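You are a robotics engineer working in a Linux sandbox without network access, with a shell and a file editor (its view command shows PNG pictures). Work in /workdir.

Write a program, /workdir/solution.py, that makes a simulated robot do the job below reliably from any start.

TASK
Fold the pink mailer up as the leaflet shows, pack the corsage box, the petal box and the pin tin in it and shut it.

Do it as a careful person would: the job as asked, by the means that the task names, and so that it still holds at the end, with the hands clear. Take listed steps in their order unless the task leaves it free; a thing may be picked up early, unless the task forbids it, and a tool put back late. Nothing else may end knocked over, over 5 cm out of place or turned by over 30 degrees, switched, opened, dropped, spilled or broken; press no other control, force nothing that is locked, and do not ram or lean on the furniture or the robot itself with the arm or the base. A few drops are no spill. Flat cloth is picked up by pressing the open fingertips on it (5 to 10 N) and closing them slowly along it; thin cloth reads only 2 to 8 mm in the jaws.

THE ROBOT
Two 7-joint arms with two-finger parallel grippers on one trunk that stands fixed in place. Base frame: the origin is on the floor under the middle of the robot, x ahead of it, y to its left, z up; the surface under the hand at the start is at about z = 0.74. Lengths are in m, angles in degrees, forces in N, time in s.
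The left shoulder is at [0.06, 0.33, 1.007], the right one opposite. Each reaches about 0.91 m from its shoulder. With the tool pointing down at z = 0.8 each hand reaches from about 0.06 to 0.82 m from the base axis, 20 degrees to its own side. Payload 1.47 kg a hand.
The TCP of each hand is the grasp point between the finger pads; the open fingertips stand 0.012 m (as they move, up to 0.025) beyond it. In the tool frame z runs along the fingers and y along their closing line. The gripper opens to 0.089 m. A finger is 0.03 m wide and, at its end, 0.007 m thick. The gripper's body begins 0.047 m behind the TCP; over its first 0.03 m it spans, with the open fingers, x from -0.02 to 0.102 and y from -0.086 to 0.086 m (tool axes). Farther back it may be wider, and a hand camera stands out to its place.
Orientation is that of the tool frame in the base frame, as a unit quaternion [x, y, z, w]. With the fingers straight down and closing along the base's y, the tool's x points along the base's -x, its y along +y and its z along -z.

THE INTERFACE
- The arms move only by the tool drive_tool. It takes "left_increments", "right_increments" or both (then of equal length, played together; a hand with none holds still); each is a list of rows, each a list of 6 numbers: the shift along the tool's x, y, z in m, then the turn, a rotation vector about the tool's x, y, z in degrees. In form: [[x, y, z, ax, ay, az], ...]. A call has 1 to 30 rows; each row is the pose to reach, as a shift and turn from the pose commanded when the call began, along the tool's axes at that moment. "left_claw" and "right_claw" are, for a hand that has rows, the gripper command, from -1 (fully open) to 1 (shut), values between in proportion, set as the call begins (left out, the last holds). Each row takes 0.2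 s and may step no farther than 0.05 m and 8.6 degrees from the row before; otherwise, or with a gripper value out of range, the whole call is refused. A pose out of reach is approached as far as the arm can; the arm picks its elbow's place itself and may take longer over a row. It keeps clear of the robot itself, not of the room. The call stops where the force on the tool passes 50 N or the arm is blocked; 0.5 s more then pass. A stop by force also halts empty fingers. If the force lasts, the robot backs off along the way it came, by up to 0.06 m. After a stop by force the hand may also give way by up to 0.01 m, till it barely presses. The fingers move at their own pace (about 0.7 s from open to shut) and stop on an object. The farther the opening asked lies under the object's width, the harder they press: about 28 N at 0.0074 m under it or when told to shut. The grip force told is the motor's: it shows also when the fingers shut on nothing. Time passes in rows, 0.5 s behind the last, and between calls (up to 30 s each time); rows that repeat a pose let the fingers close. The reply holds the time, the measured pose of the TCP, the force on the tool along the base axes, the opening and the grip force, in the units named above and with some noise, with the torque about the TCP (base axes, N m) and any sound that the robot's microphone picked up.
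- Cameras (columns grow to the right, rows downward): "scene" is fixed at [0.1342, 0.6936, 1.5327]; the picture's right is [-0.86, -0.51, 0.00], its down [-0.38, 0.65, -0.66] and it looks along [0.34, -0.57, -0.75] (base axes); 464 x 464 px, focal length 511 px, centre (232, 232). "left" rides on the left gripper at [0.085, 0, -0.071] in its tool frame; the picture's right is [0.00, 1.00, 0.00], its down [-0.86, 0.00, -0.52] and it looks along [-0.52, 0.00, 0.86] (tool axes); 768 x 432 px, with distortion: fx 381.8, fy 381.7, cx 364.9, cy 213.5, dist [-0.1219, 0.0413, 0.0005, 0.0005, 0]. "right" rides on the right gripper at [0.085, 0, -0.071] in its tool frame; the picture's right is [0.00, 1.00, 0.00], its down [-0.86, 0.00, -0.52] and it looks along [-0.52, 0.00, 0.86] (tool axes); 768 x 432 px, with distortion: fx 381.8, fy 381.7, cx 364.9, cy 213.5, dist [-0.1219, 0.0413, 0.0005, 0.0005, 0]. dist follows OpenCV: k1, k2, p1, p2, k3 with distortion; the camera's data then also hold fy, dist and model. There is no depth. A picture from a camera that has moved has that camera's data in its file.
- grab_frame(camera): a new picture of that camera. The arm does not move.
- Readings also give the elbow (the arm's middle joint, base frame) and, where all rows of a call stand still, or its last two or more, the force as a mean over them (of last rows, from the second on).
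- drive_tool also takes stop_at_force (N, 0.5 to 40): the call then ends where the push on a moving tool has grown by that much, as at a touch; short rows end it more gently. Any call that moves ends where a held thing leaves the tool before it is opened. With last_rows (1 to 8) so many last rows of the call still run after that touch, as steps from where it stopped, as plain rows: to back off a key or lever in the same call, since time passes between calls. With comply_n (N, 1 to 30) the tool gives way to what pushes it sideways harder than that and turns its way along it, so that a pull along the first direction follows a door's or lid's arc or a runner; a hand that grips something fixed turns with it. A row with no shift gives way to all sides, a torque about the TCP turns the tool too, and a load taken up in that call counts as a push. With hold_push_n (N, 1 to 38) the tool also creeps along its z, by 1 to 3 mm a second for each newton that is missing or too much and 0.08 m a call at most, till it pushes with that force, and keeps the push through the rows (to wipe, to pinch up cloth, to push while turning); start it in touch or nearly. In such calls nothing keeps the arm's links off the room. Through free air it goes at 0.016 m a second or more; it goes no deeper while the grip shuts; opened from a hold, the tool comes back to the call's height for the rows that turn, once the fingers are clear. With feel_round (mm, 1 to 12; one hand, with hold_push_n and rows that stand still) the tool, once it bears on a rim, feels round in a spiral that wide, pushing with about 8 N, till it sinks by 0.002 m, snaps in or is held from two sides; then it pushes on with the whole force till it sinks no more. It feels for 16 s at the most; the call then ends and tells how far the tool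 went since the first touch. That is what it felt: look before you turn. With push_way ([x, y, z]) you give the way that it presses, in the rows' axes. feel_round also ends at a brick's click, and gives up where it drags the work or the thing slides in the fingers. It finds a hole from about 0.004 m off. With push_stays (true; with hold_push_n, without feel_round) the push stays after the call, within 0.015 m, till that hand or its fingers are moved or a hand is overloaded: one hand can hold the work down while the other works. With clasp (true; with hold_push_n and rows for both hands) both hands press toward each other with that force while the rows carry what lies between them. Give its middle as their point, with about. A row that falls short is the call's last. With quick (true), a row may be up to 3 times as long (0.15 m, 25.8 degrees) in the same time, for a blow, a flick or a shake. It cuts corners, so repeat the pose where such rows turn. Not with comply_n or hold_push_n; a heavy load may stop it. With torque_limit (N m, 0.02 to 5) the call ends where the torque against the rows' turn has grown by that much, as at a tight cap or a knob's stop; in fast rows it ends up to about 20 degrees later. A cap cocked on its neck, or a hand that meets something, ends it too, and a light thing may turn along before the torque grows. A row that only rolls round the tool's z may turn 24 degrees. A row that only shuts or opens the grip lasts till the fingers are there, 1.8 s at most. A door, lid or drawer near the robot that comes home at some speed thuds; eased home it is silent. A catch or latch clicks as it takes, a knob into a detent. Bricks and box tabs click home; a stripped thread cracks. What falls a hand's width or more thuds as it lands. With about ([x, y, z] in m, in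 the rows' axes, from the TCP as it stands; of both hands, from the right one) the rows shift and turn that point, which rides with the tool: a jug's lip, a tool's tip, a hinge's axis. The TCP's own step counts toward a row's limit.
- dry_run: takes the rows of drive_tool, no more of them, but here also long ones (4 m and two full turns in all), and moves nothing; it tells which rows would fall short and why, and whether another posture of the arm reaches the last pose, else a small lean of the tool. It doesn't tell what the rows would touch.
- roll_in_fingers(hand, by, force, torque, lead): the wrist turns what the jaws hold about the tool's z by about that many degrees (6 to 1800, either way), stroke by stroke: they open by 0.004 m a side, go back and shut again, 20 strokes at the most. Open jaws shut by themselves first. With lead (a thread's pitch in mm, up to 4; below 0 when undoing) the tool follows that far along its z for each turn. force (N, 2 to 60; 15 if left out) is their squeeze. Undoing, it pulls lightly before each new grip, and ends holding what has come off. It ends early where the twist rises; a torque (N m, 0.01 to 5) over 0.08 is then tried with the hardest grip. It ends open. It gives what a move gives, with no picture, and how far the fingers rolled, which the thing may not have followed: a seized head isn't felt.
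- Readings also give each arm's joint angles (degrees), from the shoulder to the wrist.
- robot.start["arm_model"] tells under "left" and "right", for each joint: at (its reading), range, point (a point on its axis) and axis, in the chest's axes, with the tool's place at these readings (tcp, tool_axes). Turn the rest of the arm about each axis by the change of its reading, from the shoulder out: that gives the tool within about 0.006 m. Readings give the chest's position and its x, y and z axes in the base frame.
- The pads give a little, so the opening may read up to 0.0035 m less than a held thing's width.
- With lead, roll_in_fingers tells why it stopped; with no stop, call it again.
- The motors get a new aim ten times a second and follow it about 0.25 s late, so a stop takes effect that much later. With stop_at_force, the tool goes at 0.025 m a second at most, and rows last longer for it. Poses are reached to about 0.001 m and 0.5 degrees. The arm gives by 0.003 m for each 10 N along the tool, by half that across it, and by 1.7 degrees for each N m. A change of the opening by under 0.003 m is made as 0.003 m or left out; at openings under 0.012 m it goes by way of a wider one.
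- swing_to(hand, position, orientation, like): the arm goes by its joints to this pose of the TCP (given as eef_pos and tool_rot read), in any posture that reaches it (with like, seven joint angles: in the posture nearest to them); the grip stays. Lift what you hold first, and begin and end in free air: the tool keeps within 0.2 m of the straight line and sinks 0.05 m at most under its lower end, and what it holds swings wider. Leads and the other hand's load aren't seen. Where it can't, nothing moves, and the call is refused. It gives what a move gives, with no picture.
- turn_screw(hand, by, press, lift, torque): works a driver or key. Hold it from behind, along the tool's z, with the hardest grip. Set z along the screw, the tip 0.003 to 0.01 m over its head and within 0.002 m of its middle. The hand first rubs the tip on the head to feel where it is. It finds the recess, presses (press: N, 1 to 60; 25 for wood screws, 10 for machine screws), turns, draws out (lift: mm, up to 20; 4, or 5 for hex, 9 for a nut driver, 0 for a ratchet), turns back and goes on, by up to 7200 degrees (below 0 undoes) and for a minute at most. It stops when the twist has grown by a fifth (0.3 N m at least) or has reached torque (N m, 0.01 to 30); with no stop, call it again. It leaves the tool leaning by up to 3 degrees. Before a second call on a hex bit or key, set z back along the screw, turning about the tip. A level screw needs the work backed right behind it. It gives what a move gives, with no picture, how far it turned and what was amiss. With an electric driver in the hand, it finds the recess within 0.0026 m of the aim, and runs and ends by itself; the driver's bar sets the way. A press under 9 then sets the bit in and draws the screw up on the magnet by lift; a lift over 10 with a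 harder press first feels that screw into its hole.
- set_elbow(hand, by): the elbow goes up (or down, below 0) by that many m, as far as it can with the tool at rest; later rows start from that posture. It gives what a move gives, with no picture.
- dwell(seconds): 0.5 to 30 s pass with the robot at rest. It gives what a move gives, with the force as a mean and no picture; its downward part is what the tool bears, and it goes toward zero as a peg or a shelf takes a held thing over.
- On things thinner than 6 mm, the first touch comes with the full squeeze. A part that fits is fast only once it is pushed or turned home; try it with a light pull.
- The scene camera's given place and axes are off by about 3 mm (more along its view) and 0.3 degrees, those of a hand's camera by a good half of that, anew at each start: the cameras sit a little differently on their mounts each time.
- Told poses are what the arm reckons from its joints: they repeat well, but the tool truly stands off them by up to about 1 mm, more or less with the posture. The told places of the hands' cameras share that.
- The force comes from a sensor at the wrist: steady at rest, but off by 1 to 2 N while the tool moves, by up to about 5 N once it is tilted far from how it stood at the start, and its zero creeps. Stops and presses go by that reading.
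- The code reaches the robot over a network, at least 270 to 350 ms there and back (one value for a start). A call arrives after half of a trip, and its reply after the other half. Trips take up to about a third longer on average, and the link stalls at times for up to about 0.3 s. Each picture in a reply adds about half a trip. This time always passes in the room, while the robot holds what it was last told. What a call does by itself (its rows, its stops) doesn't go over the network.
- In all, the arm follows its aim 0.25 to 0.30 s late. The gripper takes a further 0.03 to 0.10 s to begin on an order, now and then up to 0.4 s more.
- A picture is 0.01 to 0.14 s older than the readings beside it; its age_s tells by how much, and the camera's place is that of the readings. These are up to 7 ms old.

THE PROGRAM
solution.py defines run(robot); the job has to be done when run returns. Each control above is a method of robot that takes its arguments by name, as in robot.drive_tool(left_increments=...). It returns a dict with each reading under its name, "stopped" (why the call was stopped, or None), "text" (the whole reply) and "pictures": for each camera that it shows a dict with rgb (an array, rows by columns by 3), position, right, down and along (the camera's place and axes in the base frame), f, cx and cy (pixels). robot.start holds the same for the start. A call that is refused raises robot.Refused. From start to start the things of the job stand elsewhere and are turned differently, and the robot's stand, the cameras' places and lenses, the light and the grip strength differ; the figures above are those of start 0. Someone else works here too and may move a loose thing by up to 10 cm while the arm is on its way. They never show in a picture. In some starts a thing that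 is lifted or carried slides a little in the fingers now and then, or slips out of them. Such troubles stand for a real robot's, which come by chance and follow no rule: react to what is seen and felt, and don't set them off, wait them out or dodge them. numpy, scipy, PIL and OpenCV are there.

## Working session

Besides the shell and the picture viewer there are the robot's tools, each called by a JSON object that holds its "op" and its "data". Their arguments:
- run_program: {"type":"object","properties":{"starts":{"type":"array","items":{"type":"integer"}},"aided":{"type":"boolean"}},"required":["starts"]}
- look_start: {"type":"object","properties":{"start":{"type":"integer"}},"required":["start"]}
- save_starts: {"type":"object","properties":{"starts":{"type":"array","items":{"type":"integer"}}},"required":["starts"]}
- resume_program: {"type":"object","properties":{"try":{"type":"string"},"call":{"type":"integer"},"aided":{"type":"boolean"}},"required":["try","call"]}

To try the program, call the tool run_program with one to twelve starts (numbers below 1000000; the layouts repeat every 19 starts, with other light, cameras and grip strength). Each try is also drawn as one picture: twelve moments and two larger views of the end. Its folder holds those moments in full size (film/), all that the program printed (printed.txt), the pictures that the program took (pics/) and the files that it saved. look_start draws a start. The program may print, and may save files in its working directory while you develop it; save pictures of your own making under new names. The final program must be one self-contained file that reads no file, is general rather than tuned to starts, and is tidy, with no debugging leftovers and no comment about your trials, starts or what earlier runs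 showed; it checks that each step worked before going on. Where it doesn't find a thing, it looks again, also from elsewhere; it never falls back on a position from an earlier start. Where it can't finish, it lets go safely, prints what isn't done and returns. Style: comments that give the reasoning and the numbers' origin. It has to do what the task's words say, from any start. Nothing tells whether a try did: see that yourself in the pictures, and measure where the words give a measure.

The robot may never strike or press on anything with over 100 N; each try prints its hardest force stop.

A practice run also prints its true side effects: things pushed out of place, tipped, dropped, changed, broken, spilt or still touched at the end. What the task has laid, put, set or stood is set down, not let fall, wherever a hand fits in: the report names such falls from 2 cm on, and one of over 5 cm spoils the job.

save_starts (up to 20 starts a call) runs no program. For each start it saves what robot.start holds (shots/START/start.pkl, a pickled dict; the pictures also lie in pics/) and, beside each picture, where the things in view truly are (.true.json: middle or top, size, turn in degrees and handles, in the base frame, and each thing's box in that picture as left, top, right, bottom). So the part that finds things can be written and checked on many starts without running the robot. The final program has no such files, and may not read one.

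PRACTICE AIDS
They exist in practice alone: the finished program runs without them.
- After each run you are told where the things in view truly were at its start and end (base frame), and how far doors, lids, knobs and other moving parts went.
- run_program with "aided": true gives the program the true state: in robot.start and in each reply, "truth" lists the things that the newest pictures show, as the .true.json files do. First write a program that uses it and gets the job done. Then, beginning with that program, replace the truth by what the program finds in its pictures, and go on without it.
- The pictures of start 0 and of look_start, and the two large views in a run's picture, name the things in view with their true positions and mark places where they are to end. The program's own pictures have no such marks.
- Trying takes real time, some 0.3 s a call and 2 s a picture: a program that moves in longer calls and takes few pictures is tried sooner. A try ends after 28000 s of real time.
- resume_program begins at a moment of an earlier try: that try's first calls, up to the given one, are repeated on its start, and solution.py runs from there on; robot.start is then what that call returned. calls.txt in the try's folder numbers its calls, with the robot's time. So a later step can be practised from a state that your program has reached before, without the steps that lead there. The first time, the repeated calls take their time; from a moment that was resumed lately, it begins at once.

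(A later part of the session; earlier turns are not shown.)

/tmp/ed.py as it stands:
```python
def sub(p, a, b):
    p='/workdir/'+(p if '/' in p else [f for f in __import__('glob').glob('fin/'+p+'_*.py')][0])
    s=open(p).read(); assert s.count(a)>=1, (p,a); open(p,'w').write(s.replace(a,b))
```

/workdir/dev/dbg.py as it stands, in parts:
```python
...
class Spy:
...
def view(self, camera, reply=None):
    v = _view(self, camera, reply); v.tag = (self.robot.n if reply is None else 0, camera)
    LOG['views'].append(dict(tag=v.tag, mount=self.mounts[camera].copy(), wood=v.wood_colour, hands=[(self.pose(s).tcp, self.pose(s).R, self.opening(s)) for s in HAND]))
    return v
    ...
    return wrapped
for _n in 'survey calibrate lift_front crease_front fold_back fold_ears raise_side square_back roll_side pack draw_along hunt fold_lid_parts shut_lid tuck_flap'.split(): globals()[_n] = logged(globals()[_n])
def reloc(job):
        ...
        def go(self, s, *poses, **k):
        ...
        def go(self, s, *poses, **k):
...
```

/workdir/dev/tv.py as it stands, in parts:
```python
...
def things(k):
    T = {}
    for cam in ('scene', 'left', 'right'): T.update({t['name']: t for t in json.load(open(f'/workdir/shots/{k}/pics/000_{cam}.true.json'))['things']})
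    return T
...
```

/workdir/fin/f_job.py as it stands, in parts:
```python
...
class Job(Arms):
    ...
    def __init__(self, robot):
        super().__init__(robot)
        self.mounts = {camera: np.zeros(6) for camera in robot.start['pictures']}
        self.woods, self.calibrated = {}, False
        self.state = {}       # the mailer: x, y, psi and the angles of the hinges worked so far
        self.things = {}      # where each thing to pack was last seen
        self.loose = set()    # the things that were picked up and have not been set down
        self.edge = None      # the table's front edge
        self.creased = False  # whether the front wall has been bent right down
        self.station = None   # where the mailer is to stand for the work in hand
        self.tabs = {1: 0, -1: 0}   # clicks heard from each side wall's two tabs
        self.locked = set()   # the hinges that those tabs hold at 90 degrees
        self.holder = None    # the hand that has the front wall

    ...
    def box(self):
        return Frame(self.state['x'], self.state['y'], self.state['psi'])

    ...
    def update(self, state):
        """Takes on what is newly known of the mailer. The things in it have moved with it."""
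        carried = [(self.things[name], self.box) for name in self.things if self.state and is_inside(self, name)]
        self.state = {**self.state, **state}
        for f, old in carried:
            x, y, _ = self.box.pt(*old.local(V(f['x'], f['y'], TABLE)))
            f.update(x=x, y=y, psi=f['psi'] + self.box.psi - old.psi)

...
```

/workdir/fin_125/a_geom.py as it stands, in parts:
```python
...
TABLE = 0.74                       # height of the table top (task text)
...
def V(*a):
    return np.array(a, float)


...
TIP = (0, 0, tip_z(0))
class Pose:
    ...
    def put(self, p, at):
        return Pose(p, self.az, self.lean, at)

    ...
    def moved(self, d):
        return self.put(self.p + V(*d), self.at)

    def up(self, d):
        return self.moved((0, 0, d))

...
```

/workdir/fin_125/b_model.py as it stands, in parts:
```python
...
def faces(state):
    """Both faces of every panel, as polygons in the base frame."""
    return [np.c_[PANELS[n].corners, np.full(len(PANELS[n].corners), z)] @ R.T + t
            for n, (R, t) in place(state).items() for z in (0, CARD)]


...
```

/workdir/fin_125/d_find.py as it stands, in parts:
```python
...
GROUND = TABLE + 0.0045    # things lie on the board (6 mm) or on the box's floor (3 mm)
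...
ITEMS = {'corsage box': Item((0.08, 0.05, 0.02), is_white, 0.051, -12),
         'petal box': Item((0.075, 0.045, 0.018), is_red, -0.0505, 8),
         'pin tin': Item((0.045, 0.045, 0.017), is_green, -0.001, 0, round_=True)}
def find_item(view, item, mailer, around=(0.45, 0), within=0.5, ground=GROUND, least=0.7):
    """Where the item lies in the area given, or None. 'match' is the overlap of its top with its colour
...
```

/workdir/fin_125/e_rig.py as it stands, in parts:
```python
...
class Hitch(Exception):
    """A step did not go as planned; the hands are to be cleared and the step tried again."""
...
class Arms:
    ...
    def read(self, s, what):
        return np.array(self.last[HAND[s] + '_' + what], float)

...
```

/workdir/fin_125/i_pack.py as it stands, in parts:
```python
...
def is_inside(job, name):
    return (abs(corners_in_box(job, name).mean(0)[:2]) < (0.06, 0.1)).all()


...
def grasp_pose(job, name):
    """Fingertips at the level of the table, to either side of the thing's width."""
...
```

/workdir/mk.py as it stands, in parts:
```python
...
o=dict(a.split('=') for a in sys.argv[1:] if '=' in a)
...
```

```bash
cd /workdir; cat fin/i_pack.py; ls runs/125_start187/pics/*right.png | tail -32 | xargs -n1 basename | tr '\n' ' '
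```

```text
# ---------------------------------------------------------------- packing

BOX_ROOM = np.array([(x, -0.145) for x in np.arange(-0.12, 0.13, 0.02)])    # lets the open gripper down beside the box


def corners_in_box(job, name):
    return job.box.local(ITEMS[name].faces(job.things[name])[0])


def is_inside(job, name):
    return (abs(corners_in_box(job, name).mean(0)[:2]) < (0.06, 0.1)).all()


def is_by_wall(job, name):
    """Where the wings and the flap come down."""
    x, y, _ = corners_in_box(job, name).T
    return x.min() < -0.051 or y.min() < -0.078 or y.max() > 0.081


def is_beside(job, name):
    """So near that the hand's camera, which stands out by 0.11 m, could meet the side wall or the lid's wing."""
    x, y, _ = corners_in_box(job, name).mean(0)
    return not is_inside(job, name) and y > (-0.28 if x > 0.02 else -0.25)


def is_packed(job, name):
    """Set down in the box, clear of the walls; the boxes on their own sides, leaving the tin its room."""
    if name not in job.things or name in job.loose or 'askew' in job.things[name]:
        return False
    if not is_inside(job, name) or is_by_wall(job, name):
        return False
    item, y = ITEMS[name], corners_in_box(job, name)[:, 1]
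    return item.round or is_packed(job, 'pin tin') or (np.sign(item.y) * (y - ITEMS['pin tin'].y)).min() > 0.0215


def gate(M, at=TIP):
    """Beside the box, where the hand may turn without meeting the lid's wing."""
    return M.pose((-0.03, -0.25, 0.13), 135, at=at)


def look_into_box(job):
    M = job.box
    job.go(-1, drawn_in(-1, M.pose((-0.03, 0, 0.17), 180)), opening=0.08)
    view = job.view('right')
    if not job.fit([view, job.view('left')]):
        raise Hitch('the mailer is not seen as expected')
    job.things = {name: f for name, f in job.things.items() if not is_inside(job, name)}
    note_things(job, [view])
    tin = find_askew(view, ITEMS['pin tin'], job.box)
    if tin:
        job.things.setdefault('pin tin', tin)


def draw_along(job, top, way):
    """The shut fingers of the nearer hand press on a thing's top and draw it this way (both in the box's axes).
    The other hand holds the box, which slides on the table more easily than the thing on its floor."""
    s = 1 if top[1] > 0 else -1
    job.go(-1, gate(job.box).up(0.04), watch_pose(job.box, -1))
    M = job.hold(-s)
    P = M.pose((min(top[0], -0.012), *top[1:]), -90 * s, at=TIP)        # the gripper's body clears the lid
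    job.go(s, P.up(0.13), P.up(0.035), opening=0)
    job.go(s, P.up(-0.02), step=0.003, touch=4)
    start = job.aim[s]
    end = start.moved(M.vec(*way, 0))
    job.play({s: [start] * 5 + job.line(start, [end, end], 0.002)}, hold_push_n=12)
    job.sync(s)
    job.go(s, job.aim[s].up(0.13), watch_pose(M, s))
    job.let_go()
    job.park(-s)
    job.look()


def hunt(job, name):
    """Looks for a thing that is not where it was: in the box, then over the table on the right."""
    job.things.pop(name, None)
    job.go(-1, gate(job.box).up(0.04), opening=0.08)
    look_into_box(job)
    job.go(-1, gate(job.box).up(0.04))
    y = job.box.o[1]
    for x, dy, az in ((0.43, -0.27, 90), (0.43, -0.45, 90), (0.6, -0.35, 0), (0.3, -0.35, 150), (0.55, -0.55, 90)):
        if name in job.things:
            return
        job.go(-1, Pose((x, y + dy, TABLE + 0.27), az))
        note_things(job, [job.view('right'), job.view('scene')])
    if name not in job.things:
        raise GiveUp('the %s can no longer be found' % name)


def grasp_pose(job, name):
    """Fingertips at the level of the table, to either side of the thing's width."""
    item, f, M = ITEMS[name], job.things[name], job.box
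    at, p = (0, 0, tip_z(item.width)), V(f['x'], f['y'], TABLE)
    if is_inside(job, name):
        az = M.psi + (90 if item.round else 180 + wrap(f['psi'] - M.psi, 180))
        lean = 0 if item.round else np.interp(M.local(p)[1], (-0.05, -0.02, 0.02, 0.055), (8, 0, 0, -12))
        return Pose(p, az, M.vec(0, lean, 0)[:2], at)
    middle = -60 if is_beside(job, name) else 90 if item.round else heading_from(-1, p) + 60
    return Pose(p, middle if item.round else middle + wrap(f['psi'] - middle, 180), at=at)


def make_room(job, name):
    """Brings the box to its station. If that is only to get at a thing beside it, the hand stays on."""
    station = job.choose_station(LID_X, BOX_ROOM)
    if station.o[1] > job.box.o[1] + 0.012 or station.gap(job.box) > 0.04:
        job.park(-1)
        job.shift(1)
        if not is_beside(job, name):
            job.let_go()
            job.park(1)
            job.look()


def sight(job, name):
    """Brings the right hand over a thing and measures it from there, as it may have been moved.
    Returns how high it lies: the tin may have fallen on one of the boxes."""
    item = ITEMS[name]
    for _ in range(4):
        if name not in job.things:
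            job.let_go()
            job.park(1)
            hunt(job, name)
            if is_packed(job, name):
                return 0
        make_room(job, name)
        inside, G, by = is_inside(job, name), grasp_pose(job, name), gate(job.box).up(0.04)
        under = np.interp(abs(corners_in_box(job, name)[:, 1].mean() - item.y), (0.012, 0.035), (0, 0.019))
        under *= inside and item.round
        way = [by] if inside != (job.box.local(job.aim[-1].tcp)[1] > -0.12) else []
        if is_beside(job, name) and abs(G.az - job.aim[-1].az) > 30:
            way = [job.aim[-1].put(by.p, TIP), G.put(by.p, TIP)]
        known = job.things.pop(name)        # unless it is seen there again, it will be looked for anew
        job.go(-1, *way, drawn_in(-1, G.up(0.14)), opening=0.08)
        if 'askew' in known:
            job.things[name] = known
            return 0.019
        job.sync(-1)
        least = 0.45 if under else 0.7        # leaning on a box, the tin mirrors the pink walls
        seen = find_item(job.view('right'), item, job.state, G.p[:2], 0.15, GROUND + under, least)
        if seen:
            job.things[name] = seen
            if (seen['whole'] or inside) and math.hypot(seen['x'] - G.p[0], seen['y'] - G.p[1]) < 0.025:
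                return under
    raise Hitch('the %s is not seen under the hand' % name)


def pack(job, name):
    """The right hand takes a thing from wherever it lies and sets it down in its place in the box.
    A tin that has fallen in askew, or has pushed a box aside, is laid on the table first."""
    first = next(n for n in ITEMS if n == name or not is_packed(job, n))
    if not (name in job.things and is_inside(job, name)) and name not in job.loose:
        name = first
    item = ITEMS[name]
    job.let_go()
    job.park(1)
    under = sight(job, name)
    if is_packed(job, name):
        return
    inside, beside, askew = is_inside(job, name), is_beside(job, name), 'askew' in job.things[name]
    x, y, _ = corners_in_box(job, name).mean(0)
    if inside and (x < -0.028 if item.round else is_by_wall(job, name)):      # no finger fits in beside it
        job.things.pop(name)
        top = CARD + (item.width if askew else item.height + under)
        draw_along(job, (x, y, top), np.clip(1.3 * V(-x, item.y - y), -0.025, 0.025))
        return

    # It may lie on the board, the table or the box's floor, so the fingertips feel for the ground.
    G = grasp_pose(job, name)
    job.go(-1, G.up(0.1), G.up(0.04), step=0.025, opening=item.width + (0.012 if inside else 0.02))
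    job.things.pop(name)
    job.loose.discard(name)
    job.go(-1, G.up(-0.003), step=0.003, touch=2.5)
    ground = job.aim[-1].p[2] - TABLE
    if ground > under + 0.017:
        raise Hitch('the hand came down on something beside the %s' % name)
    height = 0.002 if askew else item.height - 0.011
    G = G.up(min(ground, 0.022 if under else 0.006) + height)
    job.go(-1, G)
    if abs(job.grip(-1, item.width - 0.008) - item.width) > 0.004:
        raise Hitch('the fingers did not close on the %s' % name)
    job.loose.add(name)
    out = askew or (inside and item.round and not all(is_packed(job, n) for n in ITEMS if n != name))

    def slot(M):
        """A leaning thing lands on its inner edge. The tin is gripped along x, between the other two.
        Standing on its edge, it lies down by itself if it is let go at more than 21 degrees."""
        if out:
            return M.pose((-0.02, -0.32, CARD), 90, (0, 30 * askew), G.at)
        if item.round:
            return M.pose((-0.008, item.y, CARD + height), 90, at=G.at)
        edge = -math.copysign(item.width / 2, item.y)
        return M.pose((0.002, item.y + edge, CARD), 180, (0, item.lean), (0, edge, G.at[2] + height)).about(G.at)

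    # A box that was drawn aside is out of this hand's reach, and is brought back before the thing goes in.
    M = job.choose_station(LID_X, BOX_ROOM) if job.holder else job.box
    lift = 0.04 if inside and not out else 0.1
    turns = [] if inside else [G, slot(M)] if beside else [slot(M)]
    way = [G.up(lift), *(P.put(gate(M).p, G.at) for P in turns)]
    try:
        job.go(-1, *way, step=0.03)
        if job.holder:
            job.drag(1)
            job.park(1)
        if not inside and not job.fit([job.view('left')]):
            raise Hitch('the mailer is not seen as expected')
        D = slot(job.box)
        job.go(-1, D.up(lift), D.up(0.03 if inside else 0.016), step=0.03)
    except Hitch:
        if job.opening(-1) > item.width - 0.004:       # still held: back to where it came from
            job.go(-1, job.aim[-1].up(max(0, way[0].p[2] - job.aim[-1].p[2])), *way[::-1], step=0.03)
            job.go(-1, G, step=0.005, touch=5)
        raise
    job.go(-1, D.up(-0.003), step=0.002, touch=3)
    job.loose.discard(name)
    job.release(-1, item.width + 0.007, job.aim[-1].back(0.03), step=0.01)
    job.go(-1, job.aim[-1].moved(job.box.vec(-0.01, 0, 0.11)))
    if out:
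        job.go(-1, gate(job.box).up(0.04))
    look_into_box(job)
319_right.png 324_right.png 329_right.png 333_right.png 336_right.png 344_right.png 349_right.png 354_right.png 358_right.png 361_right.png 369_right.png 374_right.png 379_right.png 383_right.png 386_right.png 394_right.png 399_right.png 404_right.png 408_right.png 411_right.png 419_right.png 424_right.png 429_right.png 433_right.png 436_right.png 444_right.png 449_right.png 454_right.png 458_right.png 461_right.png 469_right.png 474_right.png 
```

```bash
cd /workdir; python /tmp/sheet.py 125_start187 0 311 319 336 461 474 2>&1 | tail -1; ls runs/125_start187/pics/*.png | xargs -n1 basename | awk -F_ '$1>270 && $1<340' | tr '\n' ' '; cat /tmp/sheet.py; cat fin/e_rig.py
```

```text
276_left.png 277_right.png 285_right.png 293_scene.png 294_right.png 295_left.png 298_left.png 299_right.png 304_right.png 305_left.png 308_right.png 309_scene.png 311_right.png 318_scene.png 319_right.png 320_left.png 323_left.png 324_right.png 329_right.png 330_left.png 333_right.png 334_scene.png 336_right.png import sys,glob
from PIL import Image,ImageDraw
d=sys.argv[1]; ns=sys.argv[2:]; W,H=432,243
im=Image.new('RGB',(3*W,H*((len(ns)+2)//3)))
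for i,n in enumerate(ns):
    x=Image.open(glob.glob(f'runs/{d}/pics/{int(n):03d}_*.png')[0]).resize((W,H)); ImageDraw.Draw(x).text((4,4),n,fill='yellow'); im.paste(x,(W*(i%3),H*(i//3)))
im.save('/tmp/a.png')


# ---------------------------------------------------------------- the arms

class Hitch(Exception):
    """A step did not go as planned; the hands are to be cleared and the step tried again."""


class Slip(Hitch):
    """The robot reports that what a hand held has left it."""


class GiveUp(Exception):
    """The job can't be finished."""


def shoulder(s):
    return V(0.06, 0.33 * s, 1.007)


def heading_from(s, p):
    """Heading of a point from this side's shoulder; the wrist turns about 175 degrees either way of it."""
    x, y, _ = p - shoulder(s)
    return math.degrees(math.atan2(y, x))


def beyond_reach(s, p):
    """How far a point lies outside of what an upright tool reaches with the elbow still bent."""
    return np.linalg.norm((p - shoulder(s))[:2]) - 0.66


def drawn_in(s, pose):
    """The pose, moved toward the shoulder if need be: the wrist, 0.25 m up the tool, reaches 0.72 m."""
    x, y, z = pose.back(0.25).tcp - shoulder(s)
    excess = 1 - math.sqrt(max(0.09, 0.7 ** 2 - z ** 2)) / math.hypot(x, y)
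    return pose.moved(V(x, y, 0) * -max(0, excess))


class Linkage:
    """The robot's own model of an arm, used to foresee and to choose where the elbow goes."""

    def __init__(self, model, side):
        self.model, self.side = {k: np.array(v, float) for k, v in model.items()}, side

    def stand(self, angles):
        """Each joint's point and axis, the TCP and the tool's axes."""
        m, R, t, points, axes = self.model, np.eye(3), V(0, 0, shoulder(1)[2]), [], []
        for point, axis, change in zip(m['point'], m['axis'], angles - m['at']):
            points.append(R @ point + t)
            axes.append(R @ axis)
            Q = spin(axis, change)
            R, t = R @ Q, t + R @ (point - Q @ point)
        return np.array(points), np.array(axes), R @ m['tcp'] + t, R @ m['tool_axes'].T

    def inward(self, angles):
        """How far the elbow is turned from its highest place toward the other arm."""
        points = self.stand(angles)[0]
        axis, elbow = points[4] - points[0], points[3] - points[0]
        across = np.cross(axis, (0, 0, 1))
        up = np.cross(across, axis) / np.linalg.norm(axis)
        return self.side * math.degrees(math.atan2(elbow @ across, elbow @ up))

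    def step(self, angles, pose, inward=None):
        """One step toward a pose with the least turning of the joints, which is how the arm follows its rows."""
        points, axes, tcp, R = self.stand(angles)
        J = np.c_[np.cross(axes, tcp - points), axes].T
        error = np.r_[pose.tcp - tcp, cv2.Rodrigues(pose.R @ R.T)[0].ravel()]
        if inward is not None:
            now = self.inward(angles)
            J = np.vstack([J, [self.inward(angles + e) - now for e in np.eye(7)]])
            error = np.r_[error, math.radians(inward - now)]
        change = np.degrees(J.T @ np.linalg.solve(J @ J.T + 1e-4 * np.eye(len(J)), error))
        return angles + change * min(1, 20 / (abs(change).max() + 1e-9))

    def elbows(self, angles, rows):
        """Where the elbow will be after each row."""
        for row in rows:
            for _ in range(3):
                angles = self.step(angles, row)
            yield self.stand(angles)[0][3]

    def posture(self, pose, inward, near):
        """Joint angles for a pose. Of the shoulder's two ways to stand alike, that which is
        nearer to the angles given is taken, unless it is near the joints' ends at 175 degrees."""
        s, heading = self.side, heading_from(self.side, pose.tcp)
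        angles = V(-s * heading, 20, 0, 110, 0, 80, s * (pose.az - heading))
        for part in np.r_[np.linspace(0, 1, 10), np.ones(10)]:
            angles = self.step(angles, Pose(pose.p, pose.az, part * pose.lean, pose.at), part * inward)
        ways = [np.r_[wrap(angles[:3] * (1, k, 1) + V(90, 0, 90) * (1 - k)), angles[3:]] for k in (1, -1)]
        return min(ways, key=lambda q: abs(q - near).max() + 1000 * max(0, abs(q[:3]).max() - 135))


ELBOW_Y = -0.375   # the room's wall stands as near as y = -0.52, and the arm is 0.12 m thick on that side
INWARD = {1: 0, -1: 40}    # the right arm reaches across; its elbow turned in keeps its wrist bent


class Arms:
    """Moves the tools along poses in the base frame. Everything is keyed by side."""

    def __init__(self, robot):
        self.robot, self.last, self.aim, self.clicks = robot, robot.start, {}, 0
        self.linkage = {s: Linkage(robot.start['arm_model'][HAND[s]], s) for s in HAND}
        for s in HAND:
            self.sync(s)

    def read(self, s, what):
        return np.array(self.last[HAND[s] + '_' + what], float)

    def opening(self, s):
        return float(self.read(s, 'opening'))

    def push(self, s):
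        """Upward force on the tool."""
        return self.read(s, 'force')[2]

    def pose(self, s):
        p = self.read(s, 'eef_pos')
        near = self.aim[s].az if s in self.aim else heading_from(s, p) + s * self.read(s, 'joint angles')[6]
        return Pose.of(p, Rot.from_quat(self.read(s, 'tool_rot')).as_matrix(), near)

    def sync(self, s):
        """Rows count from the commanded pose, which a stop resets to the measured one."""
        self.aim[s] = self.pose(s).about(self.aim[s].at if s in self.aim else (0, 0, 0))

    def call(self, control, **arguments):
        try:
            self.last = getattr(self.robot, control)(**arguments)
        except self.robot.Refused as refusal:
            raise Hitch('%s was refused: %s' % (control, refusal))
        self.clicks += sum(line.count('click') for line in self.last['text'].split('\n') if line.startswith('heard'))

    def line(self, start, poses, step=0.04, turn=8.0):
        """Rows from start through the poses, none longer than step (m) and turn (degrees)."""
        rows = []
        for a, b in zip([start, *poses], poses):
            n = max(1, math.ceil(np.linalg.norm(b.tcp - a.tcp) / step), math.ceil(abs(b.az - a.az) / turn))
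            while True:
                part = [a.toward(b, k / n) for k in range(n + 1)]
                if all(np.linalg.norm(u.tcp - v.tcp) <= step + 1e-6 and turn_between(u.R, v.R) <= turn + 1e-3
                       for u, v in zip(part, part[1:])):
                    break
                n += 1
            rows += part[1:]
        return rows

    def rows_clear_of_wall(self, rows):
        """How many of these rows the right arm can play before its elbow nears the room's wall.
        If that is none, the elbow is first turned up, which brings it back over the shoulder."""
        def count(y=ELBOW_Y):
            limit = min(y, self.read(-1, 'elbow')[1] - 0.005)
            elbows = self.linkage[-1].elbows(self.read(-1, 'joint angles'), rows)
            return next((i for i, elbow in enumerate(elbows) if elbow[1] < limit), len(rows))

        if count() < min(3, len(rows)):
            self.call('set_elbow', hand='right', by=0.3)
            if self.last['stopped'] or 'out of reach' in self.last['text']:
                self.sync(-1)
            if count(ELBOW_Y - 0.035) < min(2, len(rows)):
                raise Hitch('the right elbow would come too near the wall')
        return max(count(), 2)

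    def play(self, paths, openings=None, touch=None, **options):
        """Plays each hand's rows together. Returns whether the touch asked for was felt."""
        n = max(map(len, paths.values()))
        paths, misses = {s: list(rows) + [rows[-1]] * (n - len(rows)) for s, rows in paths.items()}, 0
        while any(paths.values()):
            n = self.rows_clear_of_wall(paths[-1][:30]) if -1 in paths else 30
            arguments = {'stop_at_force': touch} if touch else dict(options)
            for s, rows in paths.items():
                c = self.aim[s]
                arguments[HAND[s] + '_increments'] = [
                    np.r_[(b.tcp - c.tcp) @ c.R, Rot.from_matrix(c.R.T @ b.R).as_rotvec(degrees=True)].tolist()
                    for b in rows[:n]]
                if openings and s in openings:
                    arguments[HAND[s] + '_claw'] = float(np.clip(1 - 2 * openings[s] / 0.0889, -1, 1))
            self.call('drive_tool', **arguments)
            stop = self.last['stopped'] or ''
            short = re.search(r'out of reach.*?row (\d+).*', self.last['text'])
            row = re.search(r'row (\d+)', stop) or short
            n = int(row.group(1)) if row else n
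            asked = {s: rows[:n][-1] for s, rows in paths.items()}
            self.aim.update(asked)
            paths = {s: rows[n:] for s, rows in paths.items()}
            if not stop and not short:
                continue
            for s in paths:
                self.sync(s)
            if 'as much as was asked' in stop:
                return True
            if stop:
                raise (Slip if 'left the tool' in stop else Hitch)(stop)
            # A row missed by a hair does no harm: go on from where the arm got to.
            misses += 1
            if misses > 3 or any(np.linalg.norm(self.aim[s].tcp - asked[s].tcp) > 0.012 for s in paths):
                raise Hitch(short.group(0))
            paths = {s: [self.aim[s].toward(row, 0.5) for row in rows[:1]] + rows for s, rows in paths.items()}
        return False

    def go(self, s, *poses, step=0.04, turn=8.0, opening=None, touch=None):
        return self.play({s: self.line(self.aim[s], poses, step, turn)},
                         None if opening is None else {s: opening}, touch)

    def both(self, left, right, step=0.04, openings=None):
        self.play({1: self.line(self.aim[1], left, step), -1: self.line(self.aim[-1], right, step)}, openings)

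    def grip(self, s, opening, pose=None):
        """Sets the opening and waits for it. Narrowing on a fold lets the card slide
        between the pads, which the robot takes for a loss; nothing is lost then."""
        for _ in range(3):
            try:
                self.play({s: self.line(self.aim[s], [pose]) + [pose] * 2 if pose else [self.aim[s]]}, {s: opening})
                break
            except Slip:
                continue
        return self.opening(s)

    def pinch(self, s, what, most=0.0055):
        """Shuts on one layer of card, which reads 3 mm less the give of the pads."""
        if not 0.0012 < self.grip(s, 0) < most:
            raise Hitch('the fingers did not find the %s' % what)

    def release(self, s, opening, *away, step=0.04):
        """Opens, gives the fingers 0.8 s, then leaves."""
        try:
            self.play({s: [self.aim[s]] * 4 + self.line(self.aim[s], away, step)}, {s: opening})
        except Slip:
            self.go(s, *away, step=step, opening=opening)

    def swing(self, s, pose, inward=INWARD):
        """Goes to a pose in free air by the joints, which also sets the posture."""
        like = self.linkage[s].posture(pose, inward[s], self.read(s, 'joint angles'))
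        self.call('swing_to', hand=HAND[s], position=pose.tcp.tolist(),
                  orientation=Rot.from_matrix(pose.R).as_quat().tolist(), like=np.clip(like, -175, 175).tolist())
        self.aim[s] = pose
        self.sync(s)
        if self.last['stopped']:
            raise Hitch(self.last['stopped'])

    def swings_straight(self, s, pose):
        """Whether a swing to this pose keeps the fingertips within 0.035 m of the straight way."""
        linkage, start = self.linkage[s], self.read(s, 'joint angles')
        end = linkage.posture(pose, INWARD[s], start)
        way = np.linspace(self.aim[s].about(TIP).p, pose.about(TIP).p, 30)
        tips = (tcp + R @ TIP for _, _, tcp, R in map(linkage.stand, np.linspace(start, end, 7)))
        return all(np.linalg.norm(way - tip, axis=1).min() < 0.035 for tip in tips)

    def unwind(self, s):
        """From move to move the elbow wanders and the joints wind up, so the posture is set anew."""
        linkage, angles, P = self.linkage[s], self.read(s, 'joint angles'), self.aim[s]
        if abs(linkage.inward(angles) - INWARD[s]) > 12 or abs(linkage.posture(P, INWARD[s], angles) - angles).max() > 60:
            self.swing_safely(s, P)

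    def swing_safely(self, s, pose):
        """A swing that strays sideways sinks 0.05 m at most, so it is safe from 0.33 m above the table."""
        def high(P):
            return drawn_in(s, P.up(max(0, TABLE + 0.33 - P.tcp[2])))

        if self.swings_straight(s, pose):
            self.swing(s, pose)
        else:
            (self.swing if self.swings_straight(s, high(self.aim[s])) else self.go)(s, high(self.aim[s]))
            self.swing(s, high(pose))
            self.go(s, pose)

    def travel(self, s, pose):
        """A move through free air. Along rows the elbow drifts outward as the hand rises, so a swing is better.
        Nor do rows serve a wrist that is straight or bent backward: it would run into its stop."""
        if self.read(s, 'joint angles')[5] > 10 and not self.swings_straight(s, pose):
            self.go(s, pose)
        else:
            self.swing_safely(s, pose)
```

```bash
cd /workdir; python /tmp/sheet.py 125_start187 277 285 293 308 311 336 436 461 474
```

```text
(no output)
```

View /tmp/a.png

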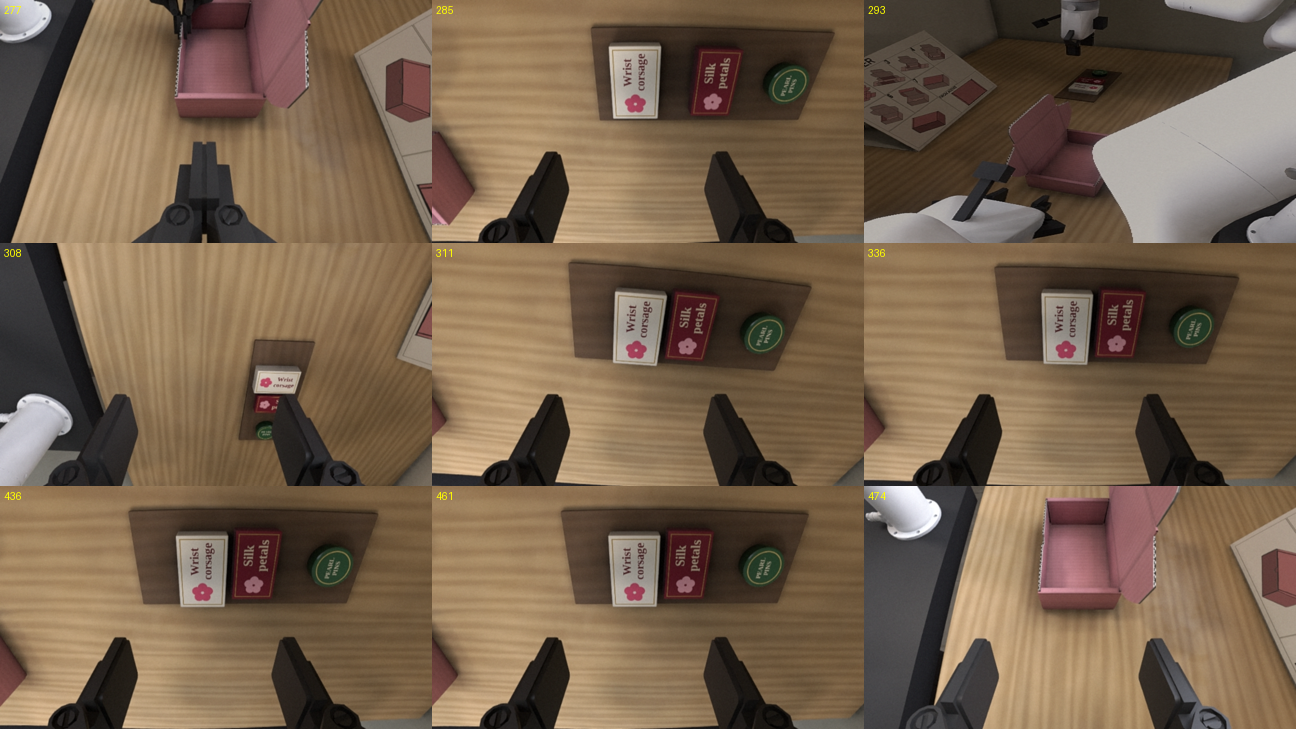

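```bash
cd /workdir; python /tmp/mont.py 125 2>&1 | tail -2; sed -n 1,200p fin/a_geom.py | grep -n "def \|class " ; grep -n "def put" -A8 fin/a_geom.py; cat /tmp/mont.py
```

```text
22:def V(*a):
26:def cs(degrees):
30:def spin(axis, degrees):
34:def wrap(degrees, period=360):
38:def turn_between(A, B):
42:def tip_z(opening):
51:class Pose:
55:    def __init__(self, p, az, lean=(0, 0), at=(0, 0, 0)):
61:    def of(tcp, R, az_near):
68:    def put(self, p, at):
71:    def about(self, at):
74:    def moved(self, d):
77:    def up(self, d):
80:    def back(self, d):
83:    def toward(self, b, s):
87:    def turned(self, axis, degrees, point):
92:class Frame:
96:    def __init__(self, x, y, psi):
99:    def pt(self, *p):
102:    def vec(self, *d):
105:    def local(self, p):
108:    def pose(self, p, az, lean=(0, 0), at=(0, 0, 0)):
111:    def gap(self, other):
68:    def put(self, p, at):
69-        return Pose(p, self.az, self.lean, at)
70-
71-    def about(self, at):
72-        return self.put(self.tcp + self.R @ V(*at), at)
73-
74-    def moved(self, d):
75-        return self.put(self.p + V(*d), self.at)
76-
import sys,glob,json,os,numpy as np
from PIL import Image,ImageDraw
run=sys.argv[1]; ds=sorted(glob.glob(f'runs/{run}_start*'))
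W,H=384,216; im=Image.new('RGB',(W*4,H*((2*len(ds)+3)//4)))
for i,d in enumerate(ds):
    c=[]
    for f in sorted(glob.glob(d+'/pics/*_right.json'),key=lambda f:int(os.path.basename(f).split('_')[0])):
        j=json.load(open(f)); p=j['position']
        if p[1]>0.15 and 0.95<p[2]<1.0 and j['along'][2]<-0.8: c.append(f)
    a=Image.open(c[-1].replace('.json','.png')).resize((W,H))
    last=sorted(glob.glob(d+'/pics/*_right.png'),key=lambda f:int(os.path.basename(f).split('_')[0]))[-1]
    b=Image.open(last).resize((W,H))
    for k,x in enumerate((a,b)):
        ImageDraw.Draw(x).text((4,4),d[-3:],fill='yellow'); n=2*i+k; im.paste(x,(W*(n%4),H*(n//4)))
im.save('/tmp/m.png')
```

View /tmp/m.png

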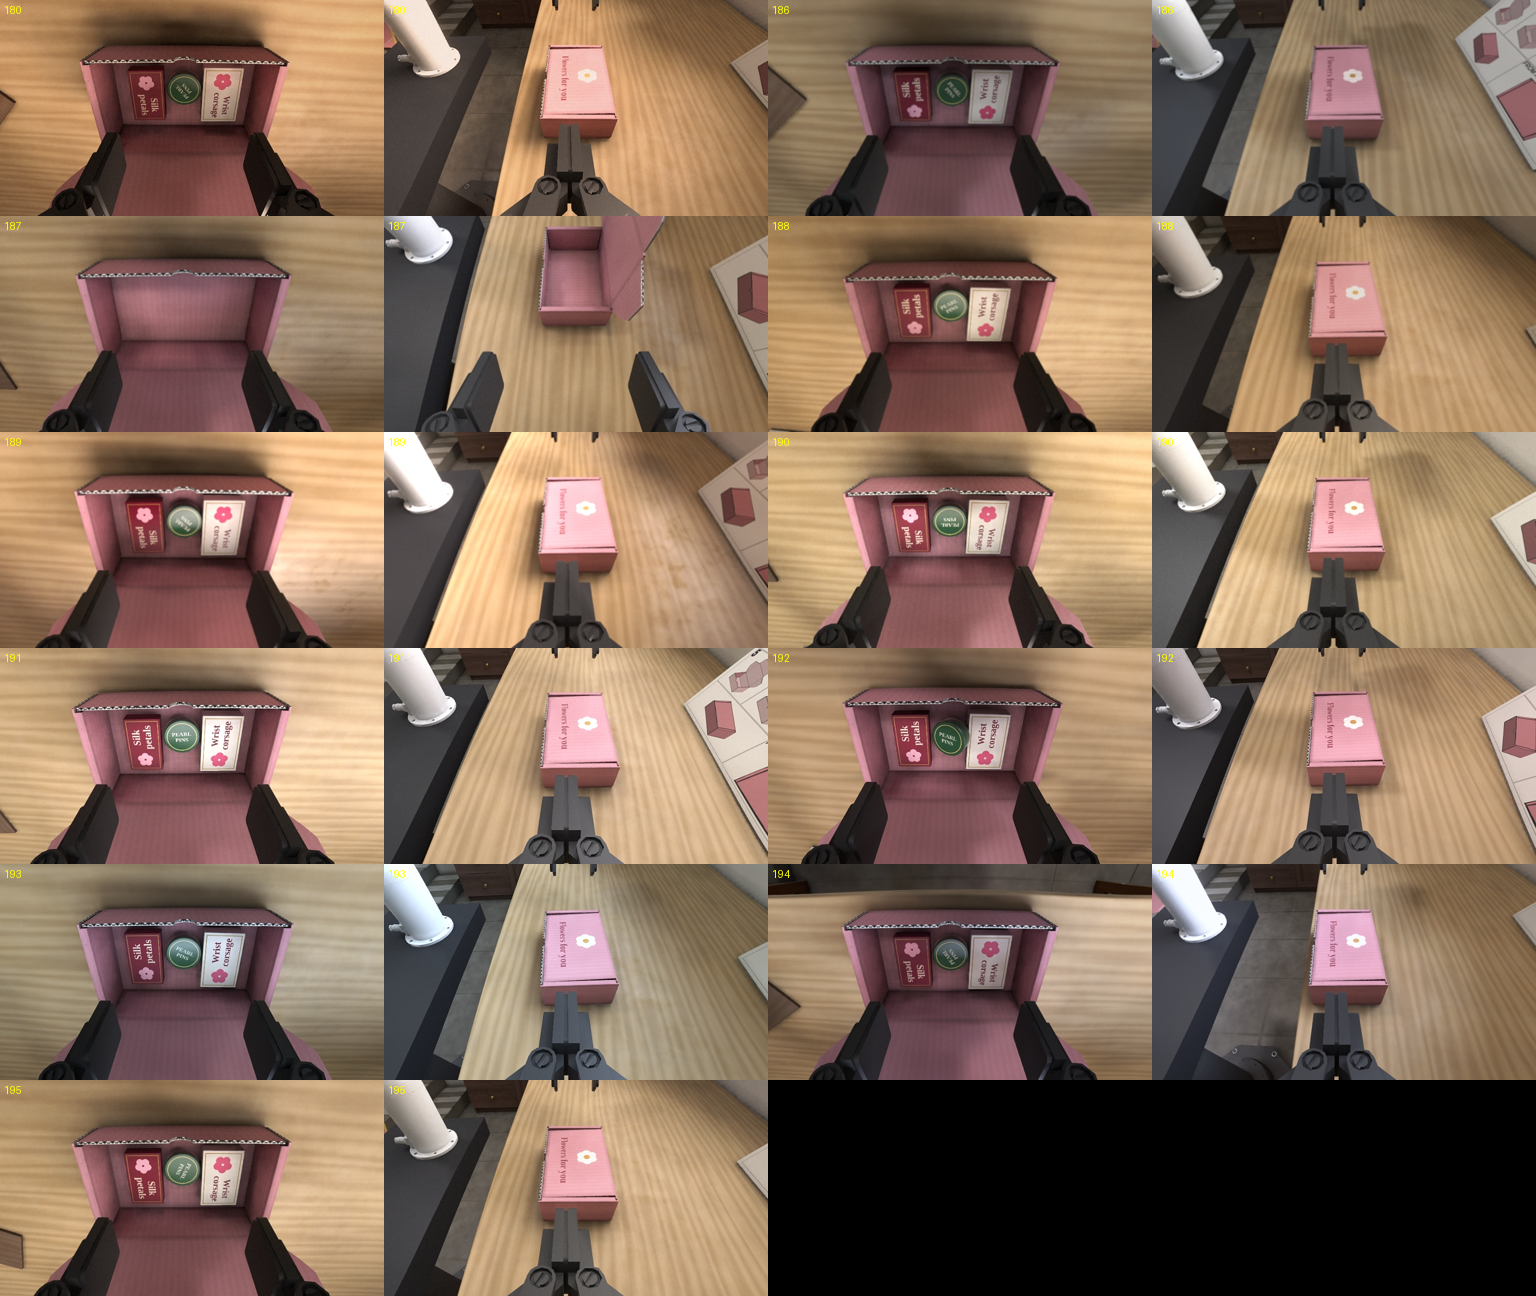

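```bash
cd /workdir; sed -n 1,115p fin/a_geom.py
```

```text
"""Folds the pink mailer, packs the three things in it and shuts it.

The mailer is modelled as hinged panels. After each step the model is fitted to the hand
cameras' pictures, which gives the box's place for the next step and shows whether the
fold took. A step that did not work is tried again from what the pictures then show.
"""
import math
import re
from contextlib import suppress

import cv2
import numpy as np
from scipy.spatial.transform import Rotation as Rot

TABLE = 0.74                       # height of the table top (task text)
HAND = {1: 'left', -1: 'right'}    # a side is +1 for left and -1 for right, as y is
SIDE = {1: 'L', -1: 'R'}


# ---------------------------------------------------------------- geometry

def V(*a):
    return np.array(a, float)


def cs(degrees):
    return V(math.cos(math.radians(degrees)), math.sin(math.radians(degrees)))


def spin(axis, degrees):
    return cv2.Rodrigues(np.asarray(axis, float) * math.radians(degrees))[0]


def wrap(degrees, period=360):
    return (degrees + period / 2) % period - period / 2


def turn_between(A, B):
    return math.degrees(math.acos(min(1, max(-1, (np.trace(A.T @ B) - 1) / 2))))


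def tip_z(opening):
    """How far the fingertips stand beyond the TCP: they swing on 55 mm links,
    from 0.012 m when open to 0.025 m when shut."""
    return math.sqrt(0.055 ** 2 - (opening / 2 - 0.009) ** 2) - 0.0299


TIP = (0, 0, tip_z(0))


class Pose:
    """A tool pose: the point `at` (tool axes) lies at p, the camera side heads
    to az, and the wrist leans from the upright by `lean` degrees along x, y."""

    def __init__(self, p, az, lean=(0, 0), at=(0, 0, 0)):
        self.p, self.az, self.lean, self.at = V(*p), float(az), V(*lean), V(*at)
        self.R = spin((-lean[1], lean[0], 0), 1) @ spin((0, 0, 1), az) @ np.diag([1., -1, -1])
        self.tcp = self.p - self.R @ self.at

    @staticmethod
    def of(tcp, R, az_near):
        up = -R[:, 2]
        s = math.hypot(up[0], up[1])
        lean = up[:2] / max(s, 1e-9) * math.degrees(math.atan2(s, up[2]))
        x = spin((-lean[1], lean[0], 0), -1) @ R[:, 0]
        return Pose(tcp, az_near + wrap(math.degrees(math.atan2(x[1], x[0])) - az_near), lean)

    def put(self, p, at):
        return Pose(p, self.az, self.lean, at)

    def about(self, at):
        return self.put(self.tcp + self.R @ V(*at), at)

    def moved(self, d):
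        return self.put(self.p + V(*d), self.at)

    def up(self, d):
        return self.moved((0, 0, d))

    def back(self, d):
        return self.moved(-d * self.R[:, 2])

    def toward(self, b, s):
        a = self.about(b.at)
        return Pose(a.p + s * (b.p - a.p), a.az + s * (b.az - a.az), a.lean + s * (b.lean - a.lean), b.at)

    def turned(self, axis, degrees, point):
        Q = spin(axis, degrees)
        return Pose.of(point + Q @ (self.tcp - point), Q @ self.R, self.az + degrees * axis[2]).about(self.at)


class Frame:
    """Axes on the table. The mailer's: origin under the middle of its floor,
    x toward the lid, y to the left."""

    def __init__(self, x, y, psi):
        self.o, self.psi, self.R = V(x, y, TABLE), psi, spin((0, 0, 1), psi)

    def pt(self, *p):
        return self.o + self.R @ V(*p)

    def vec(self, *d):
        return self.R @ V(*d)

    def local(self, p):
        return (np.asarray(p) - self.o) @ self.R

    def pose(self, p, az, lean=(0, 0), at=(0, 0, 0)):
        return Pose(self.pt(*p), az + self.psi, self.R[:2, :2] @ V(*lean), at)

    def gap(self, other):
        """How far the two frames differ at the box's ends, 0.1 m from the middle."""
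        return np.linalg.norm(self.o - other.o) + 0.1 * math.radians(abs(wrap(self.psi - other.psi)))
```

```bash
cd /workdir; cat > /tmp/e10.py <<'E'
exec(open('/tmp/ed.py').read())
sub('f', """        self.edge = None      #""", """        self.blocked = set()  # the things beside which the fingers last met something
        self.edge = None      #""")
sub('i', """def make_room(job, name):""", '''def finger_room(job, name, G):
    """How far the other things lie from the fingers when these stand open round a thing, 10 mm off it.
    Up to a neighbour's top, a finger is 16 mm thick."""
    half = V(0.015, ITEMS[name].width / 2 + 0.026)
    tops = [ITEMS[other].faces(f)[0] for other, f in job.things.items() if other != name]
    rims = (np.linspace(top, np.roll(top, 1, 0), 16) for top in tops)
    return min([0.02, *((abs((rim - G.p) @ G.R[:, :2]) - half).max(-1).min() for rim in rims)])


def push_clear(job, name):
    """No finger fits between this thing and its neighbour, so it is first pushed out by 0.09 m along its length:
    to where there is room, and else toward the middle of the right arm's part of the table."""
    G = grasp_pose(job, name).put(V(job.things[name]['x'], job.things[name]['y'], TABLE), TIP)
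    middle = V(job.edge.o[0] + 0.2, job.box.o[1] - 0.38, TABLE)

    def merit(way):
        end = G.moved(0.09 * way)
        return 10 * min(0, finger_room(job, name, end)) - np.linalg.norm(end.p - middle)

    way = max((G.R[:, 0], -G.R[:, 0]), key=merit)
    touching = G.moved(-(ITEMS[name].length / 2 + 0.015) * way).up(0.01)      # 4 mm above the board
    start = touching.moved(-0.01 * way)
    job.things.pop(name)
    job.blocked.discard(name)
    job.go(-1, start.up(0.1), start.up(0.035), opening=0.014)                 # two fingers apart push it straight
    if job.go(-1, start, step=0.004, touch=3):
        raise Hitch('there is no room to push the %s clear' % name)
    job.go(-1, touching.moved(0.09 * way), step=0.005, touch=8)
    x, y, _ = job.aim[-1].p + G.p - touching.up(-0.01).p
    job.things[name] = {'x': x, 'y': y, 'z': GROUND, 'psi': G.az}
    job.go(-1, *(job.aim[-1].moved(-0.008 * way).up(z) for z in (0, 0.1)))


def make_room(job, name):''')
sub('i', """        seen = find_item(job.view('right'), item, job.state, G.p[:2], 0.15, GROUND + under, least)
        if seen:
""", """        view = job.view('right')
        for other in ITEMS:                   # its neighbours on the table may have been moved as well
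            if not inside and other != name and not (other in job.things and is_inside(job, other)):
                near = find_item(view, ITEMS[other], job.state, G.p[:2], 0.12)
                job.things.update({other: near} if near else {})
        seen = find_item(view, item, job.state, G.p[:2], 0.15, GROUND + under, least)
        if seen:
""")
sub('i', """    # It may lie on the board, the table or the box's floor, so the fingertips feel for the ground.
    G = grasp_pose(job, name)
""", """    G = grasp_pose(job, name)
    if not inside and finger_room(job, name, G) < (0.006 if name in job.blocked else 0):
        push_clear(job, name)
        return

    # It may lie on the board, the table or the box's floor, so the fingertips feel for the ground.
""")
sub('i', """        raise Hitch('the hand came down on something beside""", """        job.blocked.add(name)
        raise Hitch('the hand came down on something beside""")
E
python /tmp/e10.py; sed -i "s/'survey calibrate /'survey push_clear calibrate /" dev/dbg.py; python mk.py; cat mk.py | head -30
```

```text
2178 lines
#!/usr/bin/env python
"""mk.py final | mk.py [stop=name,..] [resume=RUN:CALL:stage,stage]"""
import sys,glob,pickle
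s=''.join(open(f).read() for f in sorted(glob.glob('/workdir/fin/*.py')))
o=dict(a.split('=') for a in sys.argv[1:] if '=' in a)
if 'final' not in sys.argv:
    s+=open('/workdir/dev/dbg.py').read()+'STOP_AT = %r\n'%(o.get('stop','').split(','),)
    R=None
    if 'resume' in o:
        r,c,st=o['resume'].split(':'); R=(int(c),pickle.load(open(f'/workdir/runs/{r}/log.pkl','rb'))['jobs'][int(c)],st.split(','))
    s+='RESUME = %r\n'%(R,)
compile(s,'solution.py','exec'); open('/workdir/solution.py','w').write(s); print(len(s.split('\n')),'lines')
```

```bash
cd /workdir; sed -i 's/G.p - touching.up(-0.01).p/G.p - touching.p/' fin/i_pack.py; python mk.py stop=fold_lid_parts
```

```text
2178 lines
```

{"op": "run_program", "data": {"starts": [187], "aided": true}}

```text
start 187: the program ran to its end; ended at 625 s after 293 calls; force stops 0; side effects: none; picture: runs/126_start187/film.png
truly, at the start (base frame, m): pink mailer middle [0.447, 0.142, 0.741], turned -112.0 degrees; corsage box middle [0.571, -0.187, 0.756], turned -1.0 degrees; pink mailer inside top [0.45, 0.141, 0.743], turned -112.0 degrees; petal box middle [0.569, -0.272, 0.755], turned -1.0 degrees; pin tin middle [0.567, -0.357, 0.754], turned -1.0 degrees; pink mailer right inner wall middle [0.371, -0.047, 0.741], turned to 0.0 degrees (shut 90.0, open 0.0); order board middle [0.569, -0.272, 0.743], turned -1.0 degrees; pink mailer right wall top middle [0.384, -0.016, 0.741], turned to 0.0 degrees (shut 90.0, open 0.0); pink mailer front wall middle [0.361, 0.177, 0.741], turned to 0.0 degrees (shut 90.0, open 0.0); pink mailer right back ear middle [0.484, -0.01, 0.741], turned to 0.0 degrees (shut 90.0, open 0.0); pink mailer back wall middle [0.533, 0.107, 0.741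], turned to -0.0 degrees (shut 90.0, open 0.0); pink mailer left outer wall middle [0.497, 0.267, 0.741], turned to 0.0 degrees (shut 90.0, open 0.0); pink mailer right outer wall middle [0.397, 0.017, 0.741], turned to 0.0 degrees (shut 90.0, open 0.0); pink mailer left front ear middle [0.409, 0.294, 0.741], turned to -0.0 degrees (shut 90.0, open 0.0); pink mailer right lid wing middle [0.576, -0.034, 0.741], turned to 0.0 degrees (shut 90.0, open 0.0); pink mailer right front ear middle [0.314, 0.058, 0.741], turned to -0.0 degrees (shut 90.0, open 0.0)
truly, at the end (base frame, m): pink mailer middle [0.441, 0.2, 0.741], turned -90.0 degrees; corsage box middle [0.442, 0.248, 0.753], turned 179.0 degrees; pink mailer inside top [0.445, 0.2, 0.743], turned -90.0 degrees; petal box middle [0.441, 0.15, 0.752], turned -179.0 degrees; pin tin middle [0.431, 0.201, 0.751], turned -1.0 degrees; pink mailer tuck flap middle [0.535, 0.201, 0.949], turned to 0.0 degrees (shut 90.0, open 0.0); pink mailer lid middle [0.517, 0.201, 0.863], turned to -11.4 degrees (shut 90.0, open 0.0); pink mailer left lid wing middle [0.513, 0.316, 0.865], turned to 6.8 degrees (shut 90.0, open 0.0); pink mailer right lid wing middle [0.517, 0.085, 0.864], turned to 0.1 degrees (shut 90.0, open 0.0); pink mailer left wall top middle [0.44, 0.301, 0.804], turned to 93.7 degrees (shut 90.0, open 0.0); pink mailer right wall top middle [0.442, 0.1, 0.804], turned to 91.1 degrees (shut 90.0, open 0.0); pink mailer front wall middle [0.379, 0.2, 0.773], turned to 89.5 degrees (shut 90.0, open 0.0); pink mailer back wall middle [0.503, 0.201, 0.773], turned to 89.0 degrees (shut 90.0, open 0.0); pink mailer left inner wall middle [0.44, 0.297, 0.773], turned to 85.7 degrees (shut 90.0, open 0.0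); pink mailer right inner wall middle [0.442, 0.104, 0.773], turned to 88.2 degrees (shut 90.0, open 0.0); pink mailer right front ear middle [0.407, 0.1, 0.772], turned to 89.5 degrees (shut 90.0, open 0.0)
truly, parts that move: pink mailer right inner wall turns from 90 (shut) to 0 (open) degrees: 0 at the start, 0 to 109.7 on the way, 88.2 at the end; pink mailer right wall top turns from 90 (shut) to 0 (open) degrees: 0 at the start, 0 to 99 on the way, 91.1 at the end; pink mailer front wall turns from 90 (shut) to 0 (open) degrees: 0 at the start, 0 to 161.3 on the way, 89.5 at the end; pink mailer right back ear turns from 90 (shut) to 0 (open) degrees: 0 at the start, -78.8 to 155.5 on the way, 89.5 at the end; pink mailer back wall turns from 90 (shut) to 0 (open) degrees: -0 at the start, -0.1 to 163.2 on the way, 89 at the end; pink mailer left outer wall turns from 90 (shut) to 0 (open) degrees: 0 at the start, 0 to 90.4 on the way, 89.6 at the end; pink mailer right outer wall turns from 90 (shut) to 0 (open) degrees: 0 at the start, -0.2 to 90.4 on the way, 89.6 at the end; pink mailer left front ear turns from 90 (shut) to 0 (open) degrees: -0 at the start, -78.6 to 163.1 on the way, 89.5 at the end
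Stopped: stop for the test. Not done: shutting the mailer.
```

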